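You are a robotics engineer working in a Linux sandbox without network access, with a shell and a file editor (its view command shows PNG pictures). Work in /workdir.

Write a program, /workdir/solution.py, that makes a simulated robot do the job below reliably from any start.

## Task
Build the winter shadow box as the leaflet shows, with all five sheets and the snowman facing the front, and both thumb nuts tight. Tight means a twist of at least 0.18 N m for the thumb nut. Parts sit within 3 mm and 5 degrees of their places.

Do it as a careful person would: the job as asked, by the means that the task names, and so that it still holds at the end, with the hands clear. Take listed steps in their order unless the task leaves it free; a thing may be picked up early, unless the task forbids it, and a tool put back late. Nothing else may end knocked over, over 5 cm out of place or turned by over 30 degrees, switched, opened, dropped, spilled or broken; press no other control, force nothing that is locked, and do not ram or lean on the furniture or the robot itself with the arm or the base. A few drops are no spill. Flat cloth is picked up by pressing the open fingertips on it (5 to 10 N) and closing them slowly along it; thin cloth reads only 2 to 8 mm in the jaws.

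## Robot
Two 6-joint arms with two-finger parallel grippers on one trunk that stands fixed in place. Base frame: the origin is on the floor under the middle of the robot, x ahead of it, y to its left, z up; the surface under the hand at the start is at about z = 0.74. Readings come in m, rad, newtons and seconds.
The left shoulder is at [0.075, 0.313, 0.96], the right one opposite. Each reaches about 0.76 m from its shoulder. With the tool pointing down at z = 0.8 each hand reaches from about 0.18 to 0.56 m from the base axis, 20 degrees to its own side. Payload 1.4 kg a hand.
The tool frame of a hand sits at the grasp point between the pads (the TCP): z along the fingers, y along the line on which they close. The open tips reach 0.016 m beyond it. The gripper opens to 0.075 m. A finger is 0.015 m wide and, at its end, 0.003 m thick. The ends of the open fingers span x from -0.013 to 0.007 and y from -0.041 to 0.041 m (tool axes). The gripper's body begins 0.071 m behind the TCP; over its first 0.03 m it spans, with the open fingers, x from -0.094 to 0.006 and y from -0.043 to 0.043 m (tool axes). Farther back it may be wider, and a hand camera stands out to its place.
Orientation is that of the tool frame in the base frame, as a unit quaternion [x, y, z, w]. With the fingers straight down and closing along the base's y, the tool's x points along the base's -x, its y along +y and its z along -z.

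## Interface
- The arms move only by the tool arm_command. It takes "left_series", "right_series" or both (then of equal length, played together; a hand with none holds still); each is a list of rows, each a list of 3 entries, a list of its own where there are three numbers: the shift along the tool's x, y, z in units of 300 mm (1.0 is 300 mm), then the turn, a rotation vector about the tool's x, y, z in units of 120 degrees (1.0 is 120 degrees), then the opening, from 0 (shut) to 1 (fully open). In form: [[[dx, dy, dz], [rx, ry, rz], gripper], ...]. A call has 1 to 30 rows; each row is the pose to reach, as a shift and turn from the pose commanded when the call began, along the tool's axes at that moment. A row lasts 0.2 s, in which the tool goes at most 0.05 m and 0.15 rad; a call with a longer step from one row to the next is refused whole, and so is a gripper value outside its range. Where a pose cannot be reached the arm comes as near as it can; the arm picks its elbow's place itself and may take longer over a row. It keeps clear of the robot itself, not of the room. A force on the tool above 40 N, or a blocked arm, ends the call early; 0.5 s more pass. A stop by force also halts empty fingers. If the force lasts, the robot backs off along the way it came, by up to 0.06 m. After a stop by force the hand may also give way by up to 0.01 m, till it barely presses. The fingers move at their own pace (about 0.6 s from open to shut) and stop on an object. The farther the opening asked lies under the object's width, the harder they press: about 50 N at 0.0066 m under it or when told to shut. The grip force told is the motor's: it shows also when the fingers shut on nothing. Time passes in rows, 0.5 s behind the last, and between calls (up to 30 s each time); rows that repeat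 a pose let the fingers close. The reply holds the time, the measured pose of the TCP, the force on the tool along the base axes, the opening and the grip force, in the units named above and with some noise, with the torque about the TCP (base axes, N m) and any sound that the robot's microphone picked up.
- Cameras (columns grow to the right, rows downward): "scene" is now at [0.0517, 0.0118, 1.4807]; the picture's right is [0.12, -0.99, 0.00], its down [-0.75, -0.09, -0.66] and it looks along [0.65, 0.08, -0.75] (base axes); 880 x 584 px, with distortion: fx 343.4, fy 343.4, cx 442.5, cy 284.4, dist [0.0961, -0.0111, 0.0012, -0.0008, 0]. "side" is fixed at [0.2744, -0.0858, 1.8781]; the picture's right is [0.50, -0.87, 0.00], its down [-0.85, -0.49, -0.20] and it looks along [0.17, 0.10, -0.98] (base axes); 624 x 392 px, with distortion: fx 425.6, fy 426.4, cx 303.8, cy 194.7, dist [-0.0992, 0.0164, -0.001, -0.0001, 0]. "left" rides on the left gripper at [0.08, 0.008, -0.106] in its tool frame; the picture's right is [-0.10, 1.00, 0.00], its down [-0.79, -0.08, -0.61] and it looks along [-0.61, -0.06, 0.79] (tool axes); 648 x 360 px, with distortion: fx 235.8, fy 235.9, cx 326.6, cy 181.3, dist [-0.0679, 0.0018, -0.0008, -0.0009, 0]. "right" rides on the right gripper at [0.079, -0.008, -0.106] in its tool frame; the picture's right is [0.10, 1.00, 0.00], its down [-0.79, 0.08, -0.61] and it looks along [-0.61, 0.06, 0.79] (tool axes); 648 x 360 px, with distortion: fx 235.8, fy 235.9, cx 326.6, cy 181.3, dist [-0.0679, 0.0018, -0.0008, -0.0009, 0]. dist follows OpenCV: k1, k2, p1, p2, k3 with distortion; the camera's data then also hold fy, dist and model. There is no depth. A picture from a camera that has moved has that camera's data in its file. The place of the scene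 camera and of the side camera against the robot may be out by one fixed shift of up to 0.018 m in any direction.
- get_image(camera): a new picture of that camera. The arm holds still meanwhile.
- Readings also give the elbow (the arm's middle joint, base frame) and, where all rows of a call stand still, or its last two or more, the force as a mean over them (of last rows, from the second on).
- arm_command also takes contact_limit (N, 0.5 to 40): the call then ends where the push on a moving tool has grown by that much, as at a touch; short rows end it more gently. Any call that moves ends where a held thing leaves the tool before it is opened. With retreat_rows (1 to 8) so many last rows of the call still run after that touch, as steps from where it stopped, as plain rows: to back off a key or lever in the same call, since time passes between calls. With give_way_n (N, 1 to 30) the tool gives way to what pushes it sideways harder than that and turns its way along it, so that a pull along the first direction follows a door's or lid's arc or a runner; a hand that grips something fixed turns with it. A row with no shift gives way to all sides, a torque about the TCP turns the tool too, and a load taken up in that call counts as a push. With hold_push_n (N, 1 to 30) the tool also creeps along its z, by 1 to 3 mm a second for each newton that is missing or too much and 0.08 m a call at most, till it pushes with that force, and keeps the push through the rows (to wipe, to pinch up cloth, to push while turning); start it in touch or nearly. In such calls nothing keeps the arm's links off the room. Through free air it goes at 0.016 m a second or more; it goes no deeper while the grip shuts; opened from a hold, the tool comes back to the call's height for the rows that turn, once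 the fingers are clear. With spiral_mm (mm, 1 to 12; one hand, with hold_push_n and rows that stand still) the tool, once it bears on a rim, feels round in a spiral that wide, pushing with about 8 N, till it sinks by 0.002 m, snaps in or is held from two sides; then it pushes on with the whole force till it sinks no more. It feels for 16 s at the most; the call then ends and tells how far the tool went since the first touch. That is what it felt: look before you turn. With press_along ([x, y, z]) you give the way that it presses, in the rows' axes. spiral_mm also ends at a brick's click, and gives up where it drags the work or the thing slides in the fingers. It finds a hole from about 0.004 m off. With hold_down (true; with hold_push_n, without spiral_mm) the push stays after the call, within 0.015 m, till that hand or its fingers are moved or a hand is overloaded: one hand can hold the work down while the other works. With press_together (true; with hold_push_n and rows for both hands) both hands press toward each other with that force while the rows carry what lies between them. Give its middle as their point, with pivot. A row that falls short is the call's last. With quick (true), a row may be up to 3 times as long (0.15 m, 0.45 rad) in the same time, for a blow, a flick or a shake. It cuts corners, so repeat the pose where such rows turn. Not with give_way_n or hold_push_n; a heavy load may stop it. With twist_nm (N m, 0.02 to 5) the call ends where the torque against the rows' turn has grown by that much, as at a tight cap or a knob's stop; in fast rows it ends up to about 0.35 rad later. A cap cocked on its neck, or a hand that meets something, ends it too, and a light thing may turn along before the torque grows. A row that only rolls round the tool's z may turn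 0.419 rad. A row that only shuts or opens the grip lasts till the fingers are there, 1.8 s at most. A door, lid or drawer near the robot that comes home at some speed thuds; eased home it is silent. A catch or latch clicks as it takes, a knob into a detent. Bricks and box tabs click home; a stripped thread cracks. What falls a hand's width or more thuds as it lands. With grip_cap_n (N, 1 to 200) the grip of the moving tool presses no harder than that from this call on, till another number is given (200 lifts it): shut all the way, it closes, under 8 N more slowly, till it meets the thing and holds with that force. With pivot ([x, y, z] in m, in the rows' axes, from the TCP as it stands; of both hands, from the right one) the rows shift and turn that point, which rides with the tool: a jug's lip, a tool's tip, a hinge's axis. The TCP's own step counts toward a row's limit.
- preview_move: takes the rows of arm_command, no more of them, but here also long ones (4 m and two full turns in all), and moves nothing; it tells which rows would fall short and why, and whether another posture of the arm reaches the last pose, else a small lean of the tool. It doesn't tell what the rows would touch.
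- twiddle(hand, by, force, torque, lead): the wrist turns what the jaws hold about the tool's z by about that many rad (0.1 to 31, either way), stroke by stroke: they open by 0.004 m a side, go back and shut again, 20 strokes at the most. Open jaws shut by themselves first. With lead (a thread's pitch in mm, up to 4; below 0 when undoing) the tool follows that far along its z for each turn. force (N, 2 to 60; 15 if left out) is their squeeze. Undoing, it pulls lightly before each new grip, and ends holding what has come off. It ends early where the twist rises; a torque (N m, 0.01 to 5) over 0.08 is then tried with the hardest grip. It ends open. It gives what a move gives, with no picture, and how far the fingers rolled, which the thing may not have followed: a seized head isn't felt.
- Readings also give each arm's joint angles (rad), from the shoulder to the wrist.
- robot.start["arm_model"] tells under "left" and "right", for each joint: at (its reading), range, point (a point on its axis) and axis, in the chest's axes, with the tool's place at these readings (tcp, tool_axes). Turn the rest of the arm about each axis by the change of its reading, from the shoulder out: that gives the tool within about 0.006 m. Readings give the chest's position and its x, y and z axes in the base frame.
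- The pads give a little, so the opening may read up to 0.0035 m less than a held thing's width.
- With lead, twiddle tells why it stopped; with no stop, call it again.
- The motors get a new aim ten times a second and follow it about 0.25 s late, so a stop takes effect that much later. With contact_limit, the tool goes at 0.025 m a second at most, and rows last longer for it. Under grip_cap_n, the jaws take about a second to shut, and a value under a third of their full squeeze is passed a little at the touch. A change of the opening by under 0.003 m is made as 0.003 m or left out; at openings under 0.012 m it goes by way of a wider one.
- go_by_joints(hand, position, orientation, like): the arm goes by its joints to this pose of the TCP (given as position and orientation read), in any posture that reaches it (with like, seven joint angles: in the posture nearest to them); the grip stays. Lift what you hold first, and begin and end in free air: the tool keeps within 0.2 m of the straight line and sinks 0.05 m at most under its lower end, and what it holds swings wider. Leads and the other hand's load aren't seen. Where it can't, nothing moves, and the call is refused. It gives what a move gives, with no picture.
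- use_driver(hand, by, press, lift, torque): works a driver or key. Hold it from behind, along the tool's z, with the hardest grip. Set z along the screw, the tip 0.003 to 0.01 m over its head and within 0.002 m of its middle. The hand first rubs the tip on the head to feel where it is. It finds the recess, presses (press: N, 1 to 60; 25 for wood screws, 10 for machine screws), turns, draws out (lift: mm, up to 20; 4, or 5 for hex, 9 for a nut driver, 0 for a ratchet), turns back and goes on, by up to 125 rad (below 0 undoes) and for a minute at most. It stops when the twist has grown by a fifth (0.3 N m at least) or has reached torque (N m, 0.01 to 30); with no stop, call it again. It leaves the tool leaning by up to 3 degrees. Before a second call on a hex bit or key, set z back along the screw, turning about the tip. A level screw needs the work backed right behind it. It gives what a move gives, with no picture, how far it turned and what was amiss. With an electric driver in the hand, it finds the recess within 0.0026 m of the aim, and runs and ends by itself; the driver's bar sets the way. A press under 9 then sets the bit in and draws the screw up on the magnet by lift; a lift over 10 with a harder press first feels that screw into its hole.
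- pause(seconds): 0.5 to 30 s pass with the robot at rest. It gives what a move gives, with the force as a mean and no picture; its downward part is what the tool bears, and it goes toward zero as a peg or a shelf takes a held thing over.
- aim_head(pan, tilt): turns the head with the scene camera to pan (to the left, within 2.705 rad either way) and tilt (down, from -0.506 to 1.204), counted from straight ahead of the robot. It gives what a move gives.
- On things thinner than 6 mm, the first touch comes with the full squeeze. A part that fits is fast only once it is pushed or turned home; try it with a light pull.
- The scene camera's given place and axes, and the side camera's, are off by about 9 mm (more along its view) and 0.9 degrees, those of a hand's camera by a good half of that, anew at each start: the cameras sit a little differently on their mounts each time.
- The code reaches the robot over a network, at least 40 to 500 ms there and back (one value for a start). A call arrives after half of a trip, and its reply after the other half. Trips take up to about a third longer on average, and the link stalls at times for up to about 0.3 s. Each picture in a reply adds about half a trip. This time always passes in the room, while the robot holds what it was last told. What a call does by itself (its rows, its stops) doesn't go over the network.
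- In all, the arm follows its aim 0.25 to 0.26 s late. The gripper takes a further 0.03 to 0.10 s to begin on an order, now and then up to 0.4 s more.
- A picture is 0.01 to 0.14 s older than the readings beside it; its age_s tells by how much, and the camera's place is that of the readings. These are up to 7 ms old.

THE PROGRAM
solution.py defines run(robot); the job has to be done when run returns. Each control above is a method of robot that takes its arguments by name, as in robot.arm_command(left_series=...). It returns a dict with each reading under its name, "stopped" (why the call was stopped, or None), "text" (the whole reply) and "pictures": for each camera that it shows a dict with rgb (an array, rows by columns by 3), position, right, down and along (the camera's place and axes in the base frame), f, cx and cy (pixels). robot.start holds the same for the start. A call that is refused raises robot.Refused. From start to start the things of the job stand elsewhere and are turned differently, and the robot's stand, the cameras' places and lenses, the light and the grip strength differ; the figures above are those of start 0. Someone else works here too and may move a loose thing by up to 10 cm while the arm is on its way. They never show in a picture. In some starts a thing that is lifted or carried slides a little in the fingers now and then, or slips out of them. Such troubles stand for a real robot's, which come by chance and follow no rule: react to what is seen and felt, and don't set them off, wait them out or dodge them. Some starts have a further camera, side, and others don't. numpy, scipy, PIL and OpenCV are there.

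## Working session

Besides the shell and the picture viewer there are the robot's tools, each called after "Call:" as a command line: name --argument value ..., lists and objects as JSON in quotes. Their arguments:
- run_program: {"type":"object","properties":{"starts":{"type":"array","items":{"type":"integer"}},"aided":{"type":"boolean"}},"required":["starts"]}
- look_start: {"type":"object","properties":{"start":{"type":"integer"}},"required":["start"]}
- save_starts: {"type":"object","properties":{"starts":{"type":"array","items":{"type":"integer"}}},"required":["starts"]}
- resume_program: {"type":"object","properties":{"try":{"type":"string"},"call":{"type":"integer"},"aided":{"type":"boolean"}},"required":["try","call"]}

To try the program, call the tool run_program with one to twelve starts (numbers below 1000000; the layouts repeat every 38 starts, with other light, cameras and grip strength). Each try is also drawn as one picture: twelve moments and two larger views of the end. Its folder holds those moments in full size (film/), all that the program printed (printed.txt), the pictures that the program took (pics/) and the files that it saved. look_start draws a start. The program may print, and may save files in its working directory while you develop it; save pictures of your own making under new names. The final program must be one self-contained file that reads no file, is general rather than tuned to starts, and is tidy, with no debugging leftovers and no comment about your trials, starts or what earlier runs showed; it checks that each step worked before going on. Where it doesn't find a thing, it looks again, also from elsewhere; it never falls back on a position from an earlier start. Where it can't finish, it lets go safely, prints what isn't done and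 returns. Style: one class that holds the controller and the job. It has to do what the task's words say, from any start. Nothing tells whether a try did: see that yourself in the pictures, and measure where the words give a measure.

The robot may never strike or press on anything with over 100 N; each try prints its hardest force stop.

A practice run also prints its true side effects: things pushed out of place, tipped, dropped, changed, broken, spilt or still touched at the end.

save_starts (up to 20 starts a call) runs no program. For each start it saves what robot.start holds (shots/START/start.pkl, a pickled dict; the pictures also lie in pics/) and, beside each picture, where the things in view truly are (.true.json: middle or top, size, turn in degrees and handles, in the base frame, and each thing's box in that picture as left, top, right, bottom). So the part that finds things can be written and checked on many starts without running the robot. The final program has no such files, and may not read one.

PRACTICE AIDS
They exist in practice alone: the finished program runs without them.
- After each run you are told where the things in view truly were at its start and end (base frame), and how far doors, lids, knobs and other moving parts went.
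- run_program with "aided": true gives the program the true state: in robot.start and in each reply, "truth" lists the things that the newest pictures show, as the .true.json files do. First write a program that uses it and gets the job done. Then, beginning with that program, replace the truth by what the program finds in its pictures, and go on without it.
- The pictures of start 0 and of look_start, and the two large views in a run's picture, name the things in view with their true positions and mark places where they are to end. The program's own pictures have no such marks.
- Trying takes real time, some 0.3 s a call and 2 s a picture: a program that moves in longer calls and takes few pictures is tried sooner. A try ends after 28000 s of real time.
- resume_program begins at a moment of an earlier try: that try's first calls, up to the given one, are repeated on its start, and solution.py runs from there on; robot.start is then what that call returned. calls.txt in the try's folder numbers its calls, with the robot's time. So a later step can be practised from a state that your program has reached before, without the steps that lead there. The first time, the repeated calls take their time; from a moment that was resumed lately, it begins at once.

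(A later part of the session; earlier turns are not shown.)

```bash
cd /workdir && wc -l src/*.py && cat src/i_handle.py
```

```text
   244 src/a_head.py
   229 src/b_model.py
   180 src/c_vision.py
    59 src/d_colour.py
   256 src/e_control.py
    74 src/f_look.py
   274 src/g_find.py
   148 src/h_plan.py
   285 src/i_handle.py
   401 src/j_job.py
     4 src/z_run.py
  2154 total

    # ------------------------------------------------------------ picking and placing

    def grasps(self, name, at):
        """Ways to grip a thing that is at a given pose: a cost, the tool's pose, and the width between the pads."""
        part, circle_yaws, along, up = PARTS[name], np.arange(-12, 12) * 15 * DEG, 0.0, 0.0
        if part is SHEET:
            ways = [(heading(at) + s * 90 * DEG, part.width, 0.0) for s in (1, -1)]
            pitches, along = {25: 0.0, 35: 0.1, 15: 0.2, 45: 0.5}, 0.01
        elif part is ROOF:
            ways = [(heading(at) + k * 90 * DEG, 18 * MM if k % 2 else 34.4 * MM, 0.3 * (k % 2)) for k in range(4)]
            pitches = {15: 0.0, 25: 0.05, 0: 0.1, 35: 0.3}
        elif part is NUT:
            ways, pitches = [(yaw, part.width, 0.0) for yaw in circle_yaws], {0: 0.0, 15: 0.1, 28: 0.2, 40: 0.4, 47: 0.9}
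        elif lies(at):
            ways = [(heading(at, 2) + (turn + skew) * DEG, part.width + abs(skew) * 0.3 * MM, abs(skew) / 10)
                    for turn in (0, 180) for skew in (0, -20, 20)]
            pitches, up = dict.fromkeys((44, 39, 24, 12, 0, -15, -30), 0.0), 0.0015
        else:
            ways = [(yaw, part.width, 1.0 if part is SNOWMAN and abs(math.sin(yaw - heading(at))) > 0.85 else 0.0)
                    for yaw in circle_yaws]
            pitches = {25: 0.0, 35: 0.05, 12: 0.05, 45: 0.3, 0: 0.2}
        waist = apply(at, (0, along, part.waist)) + [0, 0, up]
        return [(cost + extra, pose(waist + [0, 0, 0.003 * (part is NUT and pitch > 0)], aim(yaw, pitch * DEG))
                 @ pose(-PINCH), width) for yaw, width, cost in ways for pitch, extra in pitches.items()]

    @staticmethod
    def backed(T, gap):
        """The tool pose drawn back from T, both upward and along the fingers."""
        return pose(gap * unit(np.array([0, 0, 1.0]) - T[:3, 2])) @ T

    def rate(self, hand, poses, width, solids):
        """The cost of using a hand at these poses with a thing between its pads, and the opening to use there."""
        reserve = min(self.reserve(hand, T) for T in poses)
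        for gap in (0.018, 0.011) if reserve > 0 else ():
            room = self.room_at(hand, poses, width + gap, solids)
            if room > 0.0015:
                q = self.solve(hand, poses[0])
                stretch = max(0.0, 0.9 - q[2]) + 0.1 * abs(q[5]) + 0.3 * max(0.0, abs(q[4] - math.pi / 2) - 0.7)
                return stretch + 3 * max(0.0, 0.15 - reserve) + 100 * max(0.0, 0.006 - room) + 30 * (0.018 - gap), width + gap
        return math.inf, None

    def plan(self, name, at, goals, hands=tuple(SIDE), rise=0.03, first_fit=False):
        """The cheapest way to carry a thing from a pose to one of some goals with one grip.

        A goal is a cost, a pose, and whether the thing may be turned about the upright there.
        """
        best, part = SimpleNamespace(cost=math.inf), PARTS[name]
        obstacles = self.obstacles(name)
        for (cost, T, width), hand in itertools.product(sorted(self.grasps(name, at), key=lambda g: g[0]), hands):
            if cost >= best.cost or self.reserve(hand, T) < 0:
                continue
            pick_cost, opening = None, None
            for goal_cost, goal, end in sorted(self.endings(hand, part, inv(at) @ T, goals), key=lambda e: e[0])[:12]:
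                if pick_cost is None:
                    poses = [T, self.backed(T, 0.025), self.backed(T, 0.05), shifted(T, dz=0.03)]
                    pick_cost, opening = self.rate(hand, poses, width, obstacles)
                if cost + pick_cost + goal_cost >= best.cost:
                    break
                end_cost, release = self.rate(hand, [end, self.backed(end, 0.04), shifted(end, dz=rise)],
                                              width - 0.004, obstacles)
                if cost + pick_cost + goal_cost + end_cost < best.cost:
                    best = SimpleNamespace(cost=cost + pick_cost + goal_cost + end_cost, hand=hand, grasp=inv(at) @ T,
                                           width=width, opening=opening, goal=inv(self.box) @ goal, release=release, rise=rise, final=False)
                    if first_fit:
                        return best
        return best if best.cost < math.inf else None

    def endings(self, hand, part, grasp, goals):
        """The poses of thing and tool, within a hand's reach, in which a grasp can end at the goals."""
        for cost, goal, any_turn in goals:
            R = goal[:3, :3] @ grasp[:3, :3]
            if abs(R[2, 1]) > 0.12:
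                continue
            pitch = math.atan2(-R[2, 0], -R[2, 2])
            lean = 0.0 if lies(goal) else max(0.0, -38 * DEG - pitch)
            if pitch > (30 if part is NUT and goal[2, 3] > self.table + WALL_TOP else 50) * DEG or lean > 24 * DEG:
                continue
            stance = pose((0, 0, 12.6 * MM * math.sin(lean)), rotv(-lean * R[:, 1]) @ goal[:3, :3])
            for turn in np.arange(18) * 20 * DEG if any_turn else (0.0,):
                T = pose(goal[:3, 3], rz(turn)) @ stance
                if self.reserve(hand, T @ grasp) > 0:
                    askew = abs(wrap(heading(T) - math.pi)) if part is SNOWMAN and self.face_known else 0.0
                    yield cost + 3 * lean + 0.1 * abs(self.solve(hand, T @ grasp)[5]) + 0.5 * askew, T, T @ grasp

    def take(self, name, plan):
        """Grips a thing as planned, looking at it on the way, and lifts it."""
        hand, part = plan.hand, PARTS[name]
        self.park(OTHER[hand])
        self.grip(hand, plan.opening)
        expected = self.where(name)
        self.travel(hand, self.backed(expected @ plan.grasp, 0.05))
        for gap in (0.022, 0.0):
            view = self.snap(hand)
            if not self.refit(name, view):
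                raise Moved(name)
            change = untwist(inv(expected) @ self.where(name))
            if np.linalg.norm(change[:3]) > 0.009 or np.linalg.norm(change[3:]) > 0.2:
                raise Moved()
            goal = self.level(self.where(name) @ plan.grasp, expected @ plan.grasp)
            self.approach(hand, self.backed(goal, gap), 0.0023 + gap / 4)
        print("DBG at grasp", untwist(inv(goal) @ self.tool(hand))*1000)
        width = self.grip(hand, 0.0, 50)
        print("DBG gripped", width, untwist(inv(goal) @ self.tool(hand))*1000)
        if not plan.width - 0.0037 < width < plan.width + 0.003 and not (name in FIGURES and 0.02 < width < 0.033):
            self.grip(hand, plan.opening)
            self.straight(hand, self.backed(goal, 0.05))
            raise Moved(name)
        grip = inv(self.tool(hand)) @ self.where(name)
        waist = apply(grip, (0, 0, part.waist))
        if part is SHEET:
            square = rotv(np.cross(grip[:3, 0], [0, np.sign(grip[1, 0]), 0]))
            grip = pose(waist, square) @ pose(-waist) @ grip
        else:
            grip[1, 3] -= waist[1]
        plan.origin, self.arms[hand].plan = self.things[name].pose, plan
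        self.put(name, self.tool(hand) @ grip, hand)
        if not part.own:
            self.refit_held(name, self.snap(hand), resting=True)
        self.straight(hand, shifted(self.tool(hand), dz=0.03), 0.006)

    def approach(self, hand, goal, tolerance):
        """Moves the fingers forward to a pose; where they end beside it, draws them back and comes again."""
        aimed = goal
        for _ in range(3):
            self.straight(hand, aimed, 0.006)
            miss = apply(goal, PINCH) - apply(self.tool(hand), PINCH)
            print("DBG approach", miss*1000)
            if np.linalg.norm(miss * [1, 1, 0.6]) < tolerance:
                return
            aimed = pose(0.4 * miss) @ aimed
            self.straight(hand, self.backed(aimed, 0.02), 0.008)
        self.straight(hand, aimed, 0.006)

    @staticmethod
    def level(T, planned):
        """T with the planned tilt: turned from the plan about the upright alone."""
        turn = heading(T, 1) - heading(planned, 1)
        return pose(apply(T, PINCH), rz(turn) @ planned[:3, :3]) @ pose(-PINCH)

    def fetch(self, name, make_plan):
        """Takes a thing in hand by a plan that is made anew whenever the thing turns out to be elsewhere."""
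        for _ in range(6):
            plan = make_plan()
            if plan is None:
                raise Trouble(f"no hand can carry the {name} from where it is")
            print("DBG plan", name, round(plan.cost,2), plan.hand, round(plan.opening,3), plan.goal[:3,3]*1000, dbg_angles(self.where(name) @ plan.grasp), dbg_angles(plan.goal @ plan.grasp))
            try:
                self.take(name, plan)
                return plan
            except Moved as moved:
                if moved.args:
                    self.find(name)
                if moved.args and name not in SLOTS:
                    self.examine(name)
        raise Trouble(f"the {name} cannot be gripped")

    def tool_over(self, name, plan, height):
        """The tool pose that holds a thing at some height over its goal."""
        part, grip, goal = PARTS[name], self.things[name].pose, self.box @ plan.goal
        if not part.own and not (name == "snowman" and plan.final):
            goal = closest_twin(part, goal, goal @ plan.grasp @ grip)
        return shifted(goal, dz=height) @ inv(grip)

    def hover(self, name, plan, height, exact=True):
        """Carries a held thing to a small height over its goal, and looks how it sits in the hand."""
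        hand = plan.hand
        self.travel(hand, self.tool_over(name, plan, plan.rise))
        view = self.snap(hand)
        self.sight_box(view)
        view.pose = self.tool(hand) @ self.eye(hand)
        from_head = [self.overview()] if name in SLOTS else []
        self.refit_held(name, view, *(other for other in from_head if other.anchored))
        self.straight(hand, self.tool_over(name, plan, height), 0.005)
        if exact:
            self.settle(hand, self.tool_over(name, plan, height), self.things[name].pose[:3, 3])
        print("DBG hover", untwist(inv(self.box @ plan.goal) @ self.where(name))*1000)

    def lower(self, name, plan, height, force, step=0.004):
        """Lowers a held thing to some height over its goal. Tells how far above that it has stopped."""
        self.straight(plan.hand, self.tool_over(name, plan, height), step, force=[0, 0, -force])
        print("DBG lowered", untwist(inv(self.box @ plan.goal) @ self.where(name))*1000)
        return self.where(name)[2, 3] - (self.box @ plan.goal)[2, 3] - height

    def rest_and_measure(self, name, plan, spots):
        """Rests a held thing on the freest of some spots, where a picture shows exactly how it sits in the hand."""
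        hand, obstacles = plan.hand, self.obstacles(name)
        trials = [SimpleNamespace(**{**vars(plan), "goal": spot}) for spot in spots]
        trial = max(trials, key=lambda trial: self.room_at(
            hand, [self.tool_over(name, trial, height) for height in (0, plan.rise)], self.opening(hand), obstacles))
        self.hover(name, trial, 0.008, exact=False)
        self.lower(name, trial, -0.003, 1.0)
        view = self.snap(hand)
        self.sight_box(view)
        self.put(name, self.grounded(PARTS[name], self.where(name), view.pose[:3, 3]), hand)
        self.refit_held(name, view, resting=True)
        self.straight(hand, self.within_reach(hand, self.tool_over(name, trial, plan.rise)), 0.006)

    def insert(self, name, plan, above, below, tolerance):
        """Lowers a held thing between two heights over its seat; while it stops too high, tries again a little aside."""
        goal = plan.goal
        for radius, angle in [(0, 0)] * 2 + [(0.9 * math.sqrt(k), 2.4 * k) for k in range(1, 20)]:
            plan.goal = shifted(goal, radius * MM * math.cos(angle), radius * MM * math.sin(angle))
            self.hover(name, plan, above)
            if self.lower(name, plan, below, 2.5) < tolerance and (name not in FIGURES or self.hangs_upright(name)):
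                plan.goal = goal
                return
            self.straight(plan.hand, shifted(self.tool(plan.hand), dz=above - below), 0.005)
        raise Trouble(f"the {name} does not go into its place")

    def hangs_upright(self, name):
        """Looks whether a held thing has not been tipped in the fingers."""
        self.refit_held(name, self.snap(self.things[name].hand))
        return self.where(name)[2, 2] > math.cos(9 * DEG)

    def let_go(self, hand, opening, back=0.045):
        name, here = self.held(hand), self.tool(hand)
        self.straight(hand, here)
        if name:
            self.put(name, self.where(name))
        self.grip(hand, opening)
        self.straight(hand, self.backed(here, back), 0.008)

    def free_spots(self, name):
        """Places on the board with room round them, each with a cost."""
        solids = self.solids(name, fixed=FRAME_SOLIDS[1:])
        places = [(x, y) for x in range(-96, 30, 15) for y in (131, *range(-340, -130, 15))] + [(-98, 0)]
        spots = []
        for x, y in places:
            T = self.box @ pose((x * MM, y * MM, BOARD_TOP))
            gap = distance(apply(T, [(0, 0, 0.005), (0, 0, 0.02)]), 0.0, solids)
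            if gap > 0.036 and (name in NUTS or y):
                spots.append((20 * max(0.0, 0.07 - gap) + np.linalg.norm(T[:2, 3] - self.where(name)[:2, 3]), T))
        spaced = []
        for cost, T in sorted(spots, key=lambda spot: spot[0]):
            if all(np.linalg.norm(T - other) > 0.03 for _, other in spaced):
                spaced.append((cost, T))
        return spaced

    def plan_aside(self, name, good=lambda T: True):
        """A plan that stands a thing on a free spot that is good; failing that, one that lays it down handier."""
        at, part, spots = self.where(name), PARTS[name], self.free_spots(name)
        plans = (self.plan(name, at, [(cost, T, True)]) for cost, T in spots if good(T))
        best = min(itertools.islice(filter(None, plans), 3), key=lambda plan: plan.cost, default=None)
        if best or not lies(at):
            return best
        for (_, spot), turn in itertools.product(spots, (150, 180, 120, 210, 240)):
            R = rz(turn * DEG - heading(at, 2)) @ at[:3, :3]
            T = pose(spot[:3, 3] + np.r_[-R[:2, 2] * part.height / 2, part.lying[1]], R)
            if distance(solid_points(moved_solids(T, part.solids)), 0.0, self.solids(name, fixed=FRAME_SOLIDS)) > 0.015:
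                plan = self.plan(name, at, [(0.0, T, False)])
                if plan and self.plan(name, T, [(0.0, spot, True)], first_fit=True):
                    return plan
        return None

    def set_aside(self, name, plan):
        """Puts a held thing down at its plan's goal, and looks how it has come to rest."""
        self.hover(name, plan, 0.008, exact=False)
        self.lower(name, plan, 0.0, 1.0)
        self.let_go(plan.hand, plan.release)
        if not lies(plan.goal):
            self.put(name, self.box @ pose((*plan.goal[:2, 3], BOARD_TOP), rz(heading(plan.goal))))
        self.examine(name)

    def bring(self, name, seats, rise):
        """Takes a thing in a grip that serves for one of its seats, first putting it aside as often as that needs.

        The seats are poses against the box.
        """
        def to_seat(at, first_fit=False):
            goals = [(0.0, self.box @ seat, name != "snowman" and not PARTS[name].own) for seat in seats]
            return self.plan(name, at, goals, rise=rise, first_fit=first_fit)

        def make_plan():
            plan = None if lies(self.where(name)) else to_seat(self.where(name))
            if plan:
                plan.final = True
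            return plan or self.plan_aside(name, lambda T: to_seat(T @ pose(R=rz(math.pi)), True))

        for _ in range(5):
            plan = self.fetch(name, make_plan)
            if plan.final:
                return plan
            self.set_aside(name, plan)
        raise Trouble(f"the {name} cannot be brought into a grip that serves")
```

View /workdir/v/a.png

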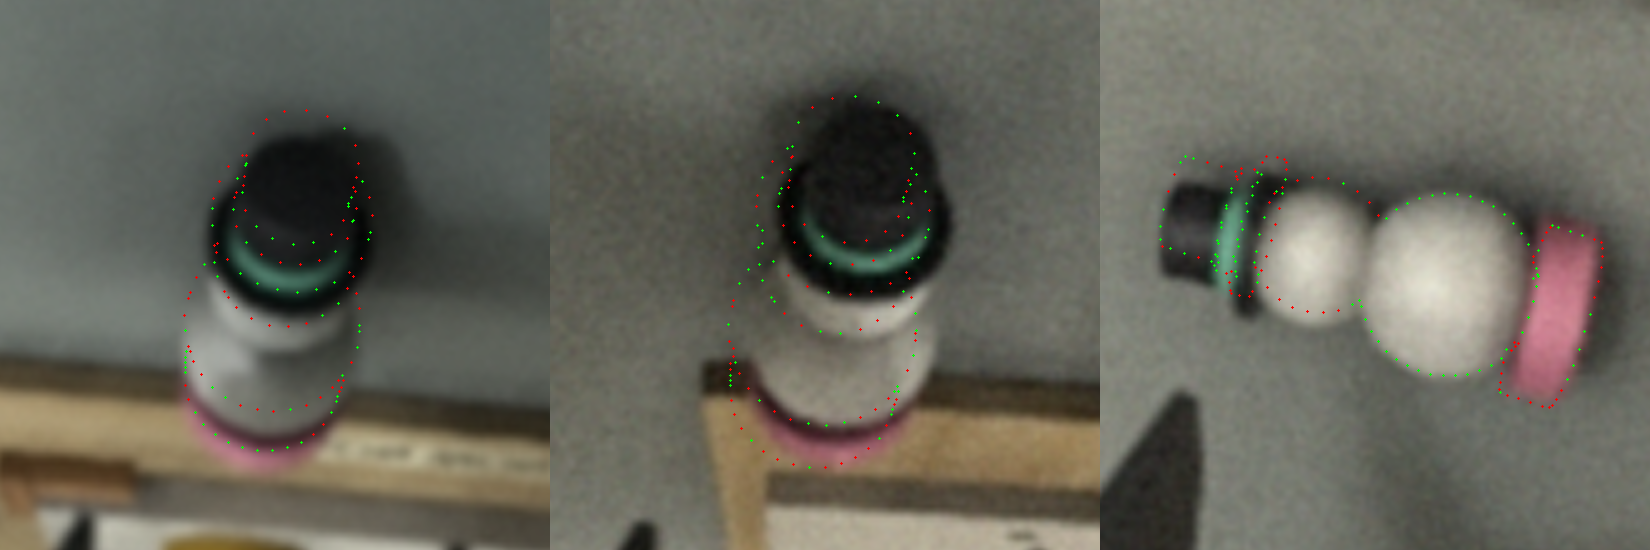

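```bash
cd /workdir && cat t65.py && cat src/g_find.py
```

```text
from lib import *
import sys
ims=[]
for run,k,name in eval(sys.argv[1]):
    b,v=from_pic(run,k); np.set_printoptions(precision=1); part=PARTS[name]; T=b.where(name)
    fit=b.fit_resting([v],part,T,b.solids(name)); print(run,k,fit.match,fit.count,b.dbg_error(name,fit.pose)); T=fit.pose
    pts,px,nm=visible(v,moved(T,part.outline(apply(inv(T),v.pose[:3,3]))),b.solids(name)+moved_solids(T,part.own)); off,st=probe(v,px,nm,2)
    good=(abs(off)<.8)&(st>.1); s=5; c=((px.max(0)+px.min(0))/2).astype(int); x0,y0=max(0,c[0]-55),max(0,c[1]-55)
    raw=cv2.resize(v.rgb,None,fx=s,fy=s,interpolation=cv2.INTER_CUBIC)
    im=draw(v,pts[good],s,(0,255,0),raw.copy()); im=draw(v,pts[~good],s,(255,0,0),im)
    ims.append(np.vstack([np.pad(i,((0,600),(0,600),(0,0)))[y0*s:(y0+110)*s,x0*s:(x0+110)*s] for i in (im,)]))
save('a',np.hstack(ims))

    # ------------------------------------------------------------ finding things

    def find_box(self, view):
        """Searches a whole view for the box, by the board's colour and then by the edges."""
        maps, guess = colour_maps(view), pose((0.5, 0.0, self.table))
        for span, count, turn in ((0.3, 31, 0.12), (0.03, 13, 0.025)):
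            poses = scatter(guess[:3, 3], span, count, [rz(k * turn) @ guess[:3, :3] for k in range(-5, 6)])
            guess = poses[paint_scores(view, maps, BOX_PAINT, poses).argmax()]
        best = fit_box(view, guess, moved_solids(guess, FRAME_SOLIDS + BOARD_SOLIDS), 0.07)
        if best.match < 0.55 or best.count < 200:
            return False
        self.state[48:] = *best.pose[:2, 3], heading(best.pose)
        self.doubt[48:], self.doubt[:, 48:] = 0, 0
        self.loosen_box(0.02, 0.03)
        return True

    def ground(self, points, radius, on_roof):
        """The height of what lies under each point; not a number where a step is too near to stand on."""
        x, y = apply(inv(self.box), points)[..., :2].T
        height = np.full(np.shape(x), np.nan if on_roof else 0.0)
        for _, low, high in (ROOF_PLACE,) if on_roof else (BOARD_SOLIDS[0], FRAME_SOLIDS[0]):
            out = np.maximum(np.maximum(low[0] - x, x - high[0]), np.maximum(low[1] - y, y - high[1]))
            height = np.where(out < 0.002, high[2], np.where(out < radius, np.nan, height))
        return self.table + height

    def seek(self, view, part, allowed):
        """Poses at which a part's colours show in a view, the best first; allowed(points) bounds the search."""
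        maps, found, spots = colour_maps(view), [], []
        key = next(iter(part.paint))
        middle = np.mean(part.paint[key][:, :3], 0)
        stances = [([np.eye(3)], 0.0)]
        if part.lying:
            stances.append(([rz(a * DEG) @ ry(part.lying[0]) for a in range(0, 360, 15)], part.lying[1]))
        pixels = peaks(maps[key], 0.004 * view.focus[0] / (view.pose[2, 3] - self.table), 0.08, 60)
        for pixel, on_roof in itertools.product(pixels, {False, "roof" in self.done}):
            spot = at_height(view, pixel, self.table + (ROOF_TOP if on_roof else BOARD_TOP) + middle[2])
            if not allowed(spot[None])[0] or any(np.linalg.norm(spot - other) < 0.015 for other in spots):
                continue
            spots.append(spot)
            for turns, lift in stances:
                poses = np.vstack([scatter(spot - R @ middle, 0.02, 11, [R]) for R in turns])
                for _ in range(2):
                    poses[:, 2, 3] = lift + self.ground(poses[:, :3, 3] + poses[:, :3, 2] * part.waist, 0.008, on_roof)
                    real, poses = np.isfinite(poses[:, 2, 3]), np.nan_to_num(poses)
                    scores = paint_scores(view, maps, part.paint, poses) * (real & allowed(poses[:, :3, 3]))
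                    best = poses[scores.argmax()]
                    poses = scatter(best[:3, 3], 0.004, 9, [rz(a * DEG) @ best[:3, :3] for a in (0, -4, 4, -8, 8)])
                if scores.max() > 0.4:
                    found.append(SimpleNamespace(colour=scores.max(), pose=best))
        return sorted(found, key=lambda hit: -hit.colour)

    def spot(self, view, part, allowed, solids):
        """Like seek, with each pose fitted to the edges and rated by both."""
        hits = self.seek(view, part, allowed)[:6]
        for hit in hits:
            turns = range(0, 180, 12) if part is ROOF else (0,)
            fit = max((self.fit_resting([view], part, hit.pose @ pose(R=rz(a * DEG)), solids) for a in turns),
                      key=lambda fit: fit.match)
            shown = fit.count / len(part.outline(apply(inv(fit.pose), view.pose[:3, 3])))
            hit.pose, hit.match, hit.merit = fit.pose, fit.match, fit.match * hit.colour * min(1.0, 2 * shown)
            hit.shown = shown  # DBG
        return sorted(hits, key=lambda hit: -hit.merit)

    @staticmethod
    def fit_resting(views, part, T, solids):
        """Fits a part that rests on something, and so keeps its height and its stance."""
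        up, starts = 0.0025 if views[0].camera in SIDE else 0.001, [T]
        if part is ROOF:
            doubt, searches = [0.004, 0.004, up, 0.005, 0.005, 0.2], [(8, 6, 4, 3, 2, 2)]
        elif part is SHEET:
            doubt, searches = [0.002, 0.008, up, 0.003, 0.03, 0.01], [(6, 4, 3, 2, 2), (3, 2, 2)]
            starts += [T @ pose((x, 0, 0), ry(lean)) for x in (0, -0.003, 0.003) for lean in (0, -0.08, 0.08)][1:]
        else:
            doubt = [up, 0.004, 0.004, 0.2, 0.02, 1e-4] if lies(T) else [0.004, 0.004, up, 0.005, 0.005, 1e-4]
            searches = [(9, 7, 5, 3, 2, 2), (5, 4, 3, 2, 2), (2, 2, 2, 2)]
        fits = [(fit_pose(views, part.outline, start, doubt, solids, part.own, reaches), 0.15 * (start is not T))
                for start in starts for reaches in searches]
        return max(fits, key=lambda pair: pair[0].match - pair[1])[0]

    def in_reach_zone(self, points):
        """Where loose things may be: on the table in front of the leaflet, but not among the sheets in the rack."""
        x, y, _ = apply(inv(self.box), points).T
        rack = (np.abs(y - RAILS_Y) < 0.09) & (x > RAILS_X[0] - 0.02) & (x < BOARD_HIGH[0])
        return (points[:, 0] > 0.16) & (points[:, 0] < self.back) & (np.abs(y) < 0.6) & ~rack

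    def unclaimed(self, name):
        """A test for the places at which a thing may be: not where another thing or a ring is known to be."""
        others = self.things.keys() - {name}
        solids = [piece for other in others for piece in moved_solids(self.where(other), PARTS[other].solids)]
        if name in NUTS:
            solids.append(solid((-20, -20, 0), (20, 20, 30), self.box @ pose(np.r_[RINGS["fir"], 0])))

        def allowed(points):
            good = self.in_reach_zone(points)
            for frame, low, high in solids:
                local = apply(inv(frame), np.c_[points[:, :2], np.full(len(points), frame[2, 3] + 0.004)])
                gap = np.linalg.norm(np.maximum(np.maximum(low - local, local - high), 0), axis=1)
                good &= (gap > 0.006) | (points[:, 2] > apply(frame, [low, high])[:, 2].max() - 0.002)
            return good

        return allowed

    def overview(self, pan=0.0):
        """A picture from the head, with its pose corrected by the box."""
        if abs(self.reading["head pan, tilt"][0] - pan) + abs(self.reading["head pan, tilt"][1] - 1.0) > 0.03:
            self.note(self.robot.aim_head(pan=pan, tilt=1.0))
        view = self.snap("scene")
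        view.anchored = self.sight_box(view)
        return view

    def find_sheets(self, view):
        """Tells the sheets in the rails apart by the colour of their top bars."""
        maps, names, places = colour_maps(view), list(SLOTS), [self.box @ T for T in RAILS]
        shares = np.array([[bar_colour(view, maps, name, T) for T in places] for name in names])
        rails = list(max(itertools.permutations(range(5)), key=lambda order: shares[range(5), order].sum()))
        print("DBG sheets", rails, shares[range(5), rails])
        if shares[range(5), rails].min() < 0.25:
            return False
        for name, rail in zip(names, rails):
            self.put(name, places[rail])
        return True

    def find_sheet(self, name):
        """Looks from close by whether a sheet stands in its slot or in one of the free rails."""
        last = self.things[name].pose
        for T in sorted(RAILS + SEATS[name], key=lambda T: np.linalg.norm((T - last)[:2, 3])):
            if all(np.linalg.norm((self.things[other].pose - T)[:3, 3]) > 0.012 for other in SLOTS.keys() - {name}):
                self.put(name, self.box @ T)
                for yaw in (-30, -60):
                    view = self.close_view(name, yaw * DEG)
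                    if self.refit(name, view) and bar_colour(view, colour_maps(view), name, self.where(name)) > 0.25:
                        return
        raise Trouble(f"the {name} sheet stands neither in the rails nor in its slot")

    def find_in(self, view, name):
        """Looks for a loose thing anywhere in a view, and notes its place if it shows clearly."""
        hits = self.spot(view, PARTS[name], self.unclaimed(name), self.solids(name))
        print("DBG find", name, view.camera, [(round(h.colour,2), round(h.match,2), round(h.shown,2), lies(h.pose)) for h in hits[:3]])
        if name in NUTS and name in self.things:
            hits.sort(key=lambda hit: (hit.merit < 0.6, np.linalg.norm(hit.pose[:3, 3] - self.where(name)[:3, 3])))
        if not hits or hits[0].merit < (0.34 if name in FIGURES else 0.6):
            return False
        self.put(name, hits[0].pose)
        if name == "snowman":
            self.face_known = False
        return True

    def find(self, *names):
        """Finds loose things: from the head as it is, then with the hands out of the way, then with the hands."""
        if names[0] in SLOTS:
            return self.find_sheet(names[0])
        missing = list(names)

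        def search(view):
            missing[:] = [name for name in missing if not self.find_in(view, name)]
            return not missing

        if search(self.overview()):
            return
        for hand in SIDE:
            self.park(hand)
        if search(self.overview(-0.25)):
            return
        for hand, y, turn in (("right", -0.2, 0), ("right", -0.16, 40), ("right", -0.42, 0), ("left", 0.05, -30),
                              ("left", 0.25, 0)):
            view = self.look_at(hand, apply(self.box, (-0.06, y, 0.03)), turn * DEG, 65 * DEG, 0.3)
            self.sight_box(view)
            self.park(hand)
            if search(view):
                return
        raise Trouble(f"the {missing[0]} is nowhere to be seen")

    def refit(self, name, view):
        """Corrects a resting thing's pose by a close view. Tells whether it still is about where it was."""
        part, T, solids = PARTS[name], self.where(name), self.solids(name)
        fit = self.fit_resting([view], part, T, solids)
        if fit.match < 0.75 and part is not SHEET:
            free = self.unclaimed(name)
            hits = self.spot(view, part, lambda at: free(at) & (np.linalg.norm(at - T[:3, 3], axis=1) < 0.06), solids)
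            if hits and hits[0].match > fit.match + 0.03:
                fit = SimpleNamespace(pose=closest_twin(part, hits[0].pose, T), match=hits[0].match, count=fit.count)
        print("DBG refit", name, round(fit.match,2), fit.count, (fit.pose[:3,3]-T[:3,3])*1000, self.dbg_error(name, fit.pose))
        if fit.match < 0.6 or fit.count < (15 if part is SHEET else 25):
            return False
        self.put(name, self.grounded(part, fit.pose, view.pose[:3, 3]))
        return True

    def grounded(self, part, T, eye):
        """T moved along the line of sight to the nearest height at which the part can rest."""
        lift = part.lying[1] if part.lying and lies(T) else 0.0
        drop = min(self.table + lift + np.array([0, BOARD_TOP, FLOOR_TOP, WALL_TOP, ROOF_TOP, THREAD_TOP]) - T[2, 3], key=abs)
        sight = apply(T, (0, 0, part.waist)) - eye
        return pose(sight * drop / sight[2]) @ T if abs(drop) < 0.0045 else T

    def refit_held(self, name, *views, resting=False):
        """Corrects a held thing's pose in the hand.

        One view hardly tells how far off a small thing is. While it rests on something, its height settles that;
        in the air it is taken to stay as it is, or else to have slid downward.
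        """
        part, T, hand = PARTS[name], self.where(name), self.things[name].hand
        tool, solids = self.tool(hand), self.solids(name)
        pinch = pose(apply(tool, PINCH), rz(heading(tool, 1) - math.pi / 2))
        back = inv(pinch) @ T
        level, upright = (0.003, 0.003) if part.own else (0.003, 0.0002) if resting else (0.0006, 0.003)
        spin = 0.01 if part.own else 0.03

        def outline(eye):
            return moved(back, part.outline(apply(inv(back), eye)))

        fit = max((fit_pose(views, outline, pinch @ pose(R=ry(turn)), [level, 0.001, upright, spin, 0.1, spin],
                            solids, moved_solids(back, part.own), reaches)
                   for turn in (0, -0.1, 0.1) for reaches in ((8, 6, 4, 3, 2, 2), (3, 2, 2))), key=lambda fit: fit.match)
        change = untwist(inv(pinch) @ fit.pose)
        print("DBG held", name, "resting" if resting else "", round(fit.match,2), fit.count, change*1000, self.dbg_error(name, fit.pose @ back))
        if fit.match < 0.6 or fit.count < 20:
            return False
        if part is not NUT or resting or np.linalg.norm(change * [1, 1, 1, 0, 0.02, 0]) > 0.0015:
            self.put(name, fit.pose @ back, hand)
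        return True

    def read_face(self, view, span=100 * DEG):
        """Turns the snowman's noted pose to where it faces, if its face shows within span of the camera's bearing."""
        T = self.where("snowman")
        eye = apply(inv(T), view.pose[:3, 3])
        turns = math.atan2(eye[1], eye[0]) + np.arange(-span, span, DEG)
        red, green, blue = np.log(cv2.GaussianBlur(view.rgb.astype(np.float32), (0, 0), 0.7) + 10).transpose(2, 0, 1)
        disc = cv2.getStructuringElement(cv2.MORPH_ELLIPSE, (int(0.006 * view.focus[0] / np.linalg.norm(eye)) | 1,) * 2)
        merit = 1.0
        for dots, image, shares, least in ((NOSE, red - blue, [0.25] * 4, 0.0),
                                           (BUTTONS_AND_EYES, -green, [0.5, 0.5, 0.15, 0.15], 0.03)):
            points = np.vstack([dots @ rz(turn).T for turn in turns])
            shown = ~SNOWMAN.hidden(points * [1.05, 1.05, 1], eye) & in_sight(view, apply(T, points))
            pixels = project(view, apply(T, points)).astype(np.float32)
            values = cv2.remap(cv2.morphologyEx(image, cv2.MORPH_TOPHAT, disc), pixels[None], None, cv2.INTER_CUBIC)
            merit = merit * np.sqrt(least + (values[0].clip(0) * shown).reshape(len(turns), -1) @ shares)
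        print("DBG face", merit.max().round(2), round(turns[merit.argmax()] / DEG))
        if merit.max() < 0.11:
            return False
        peak = np.maximum(merit - 0.6 * merit.max(), 0) * (np.abs(turns - turns[merit.argmax()]) < 20 * DEG)
        self.put("snowman", T @ pose(R=rz(np.average(turns, weights=peak))))
        self.face_known = True
        print("DBG face turn", self.dbg_error("snowman"))
        return True

    def close_view(self, name, yaw=None, elevation=55 * DEG, reach=0.17):
        """A picture of a thing from close by, taken with the nearer hand."""
        point = apply(self.where(name), (0, 0, PARTS[name].waist))
        hand = "left" if point[1] > 0.1 else "right"
        self.park(OTHER[hand])
        self.grip(hand, JAW)
        if yaw is None:
            yaw = math.atan2(point[1] - SIDE[hand] * SHOULDER[1], point[0])
        view = self.look_at(hand, point, yaw, elevation, reach, (name,))
        self.sight_box(view)
        return view

    def inspect(self, name, *viewpoint):
        """Looks at a thing from close by. Tells whether it was where it should be."""
        view = self.close_view(name, *viewpoint)
        found = self.refit(name, view)
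        if found and name == "snowman":
            self.read_face(view)
        return found

    def examine(self, name):
        """Makes sure of a loose thing's pose, and of where the snowman faces."""
        for yaw in (None, 70 * DEG, -70 * DEG, 30 * DEG, -30 * DEG):
            if not self.inspect(name, yaw):
                self.find(name)
            elif name != "snowman" or self.face_known or lies(self.where(name)):
                return
        raise Trouble(f"the {name} cannot be made out")
```

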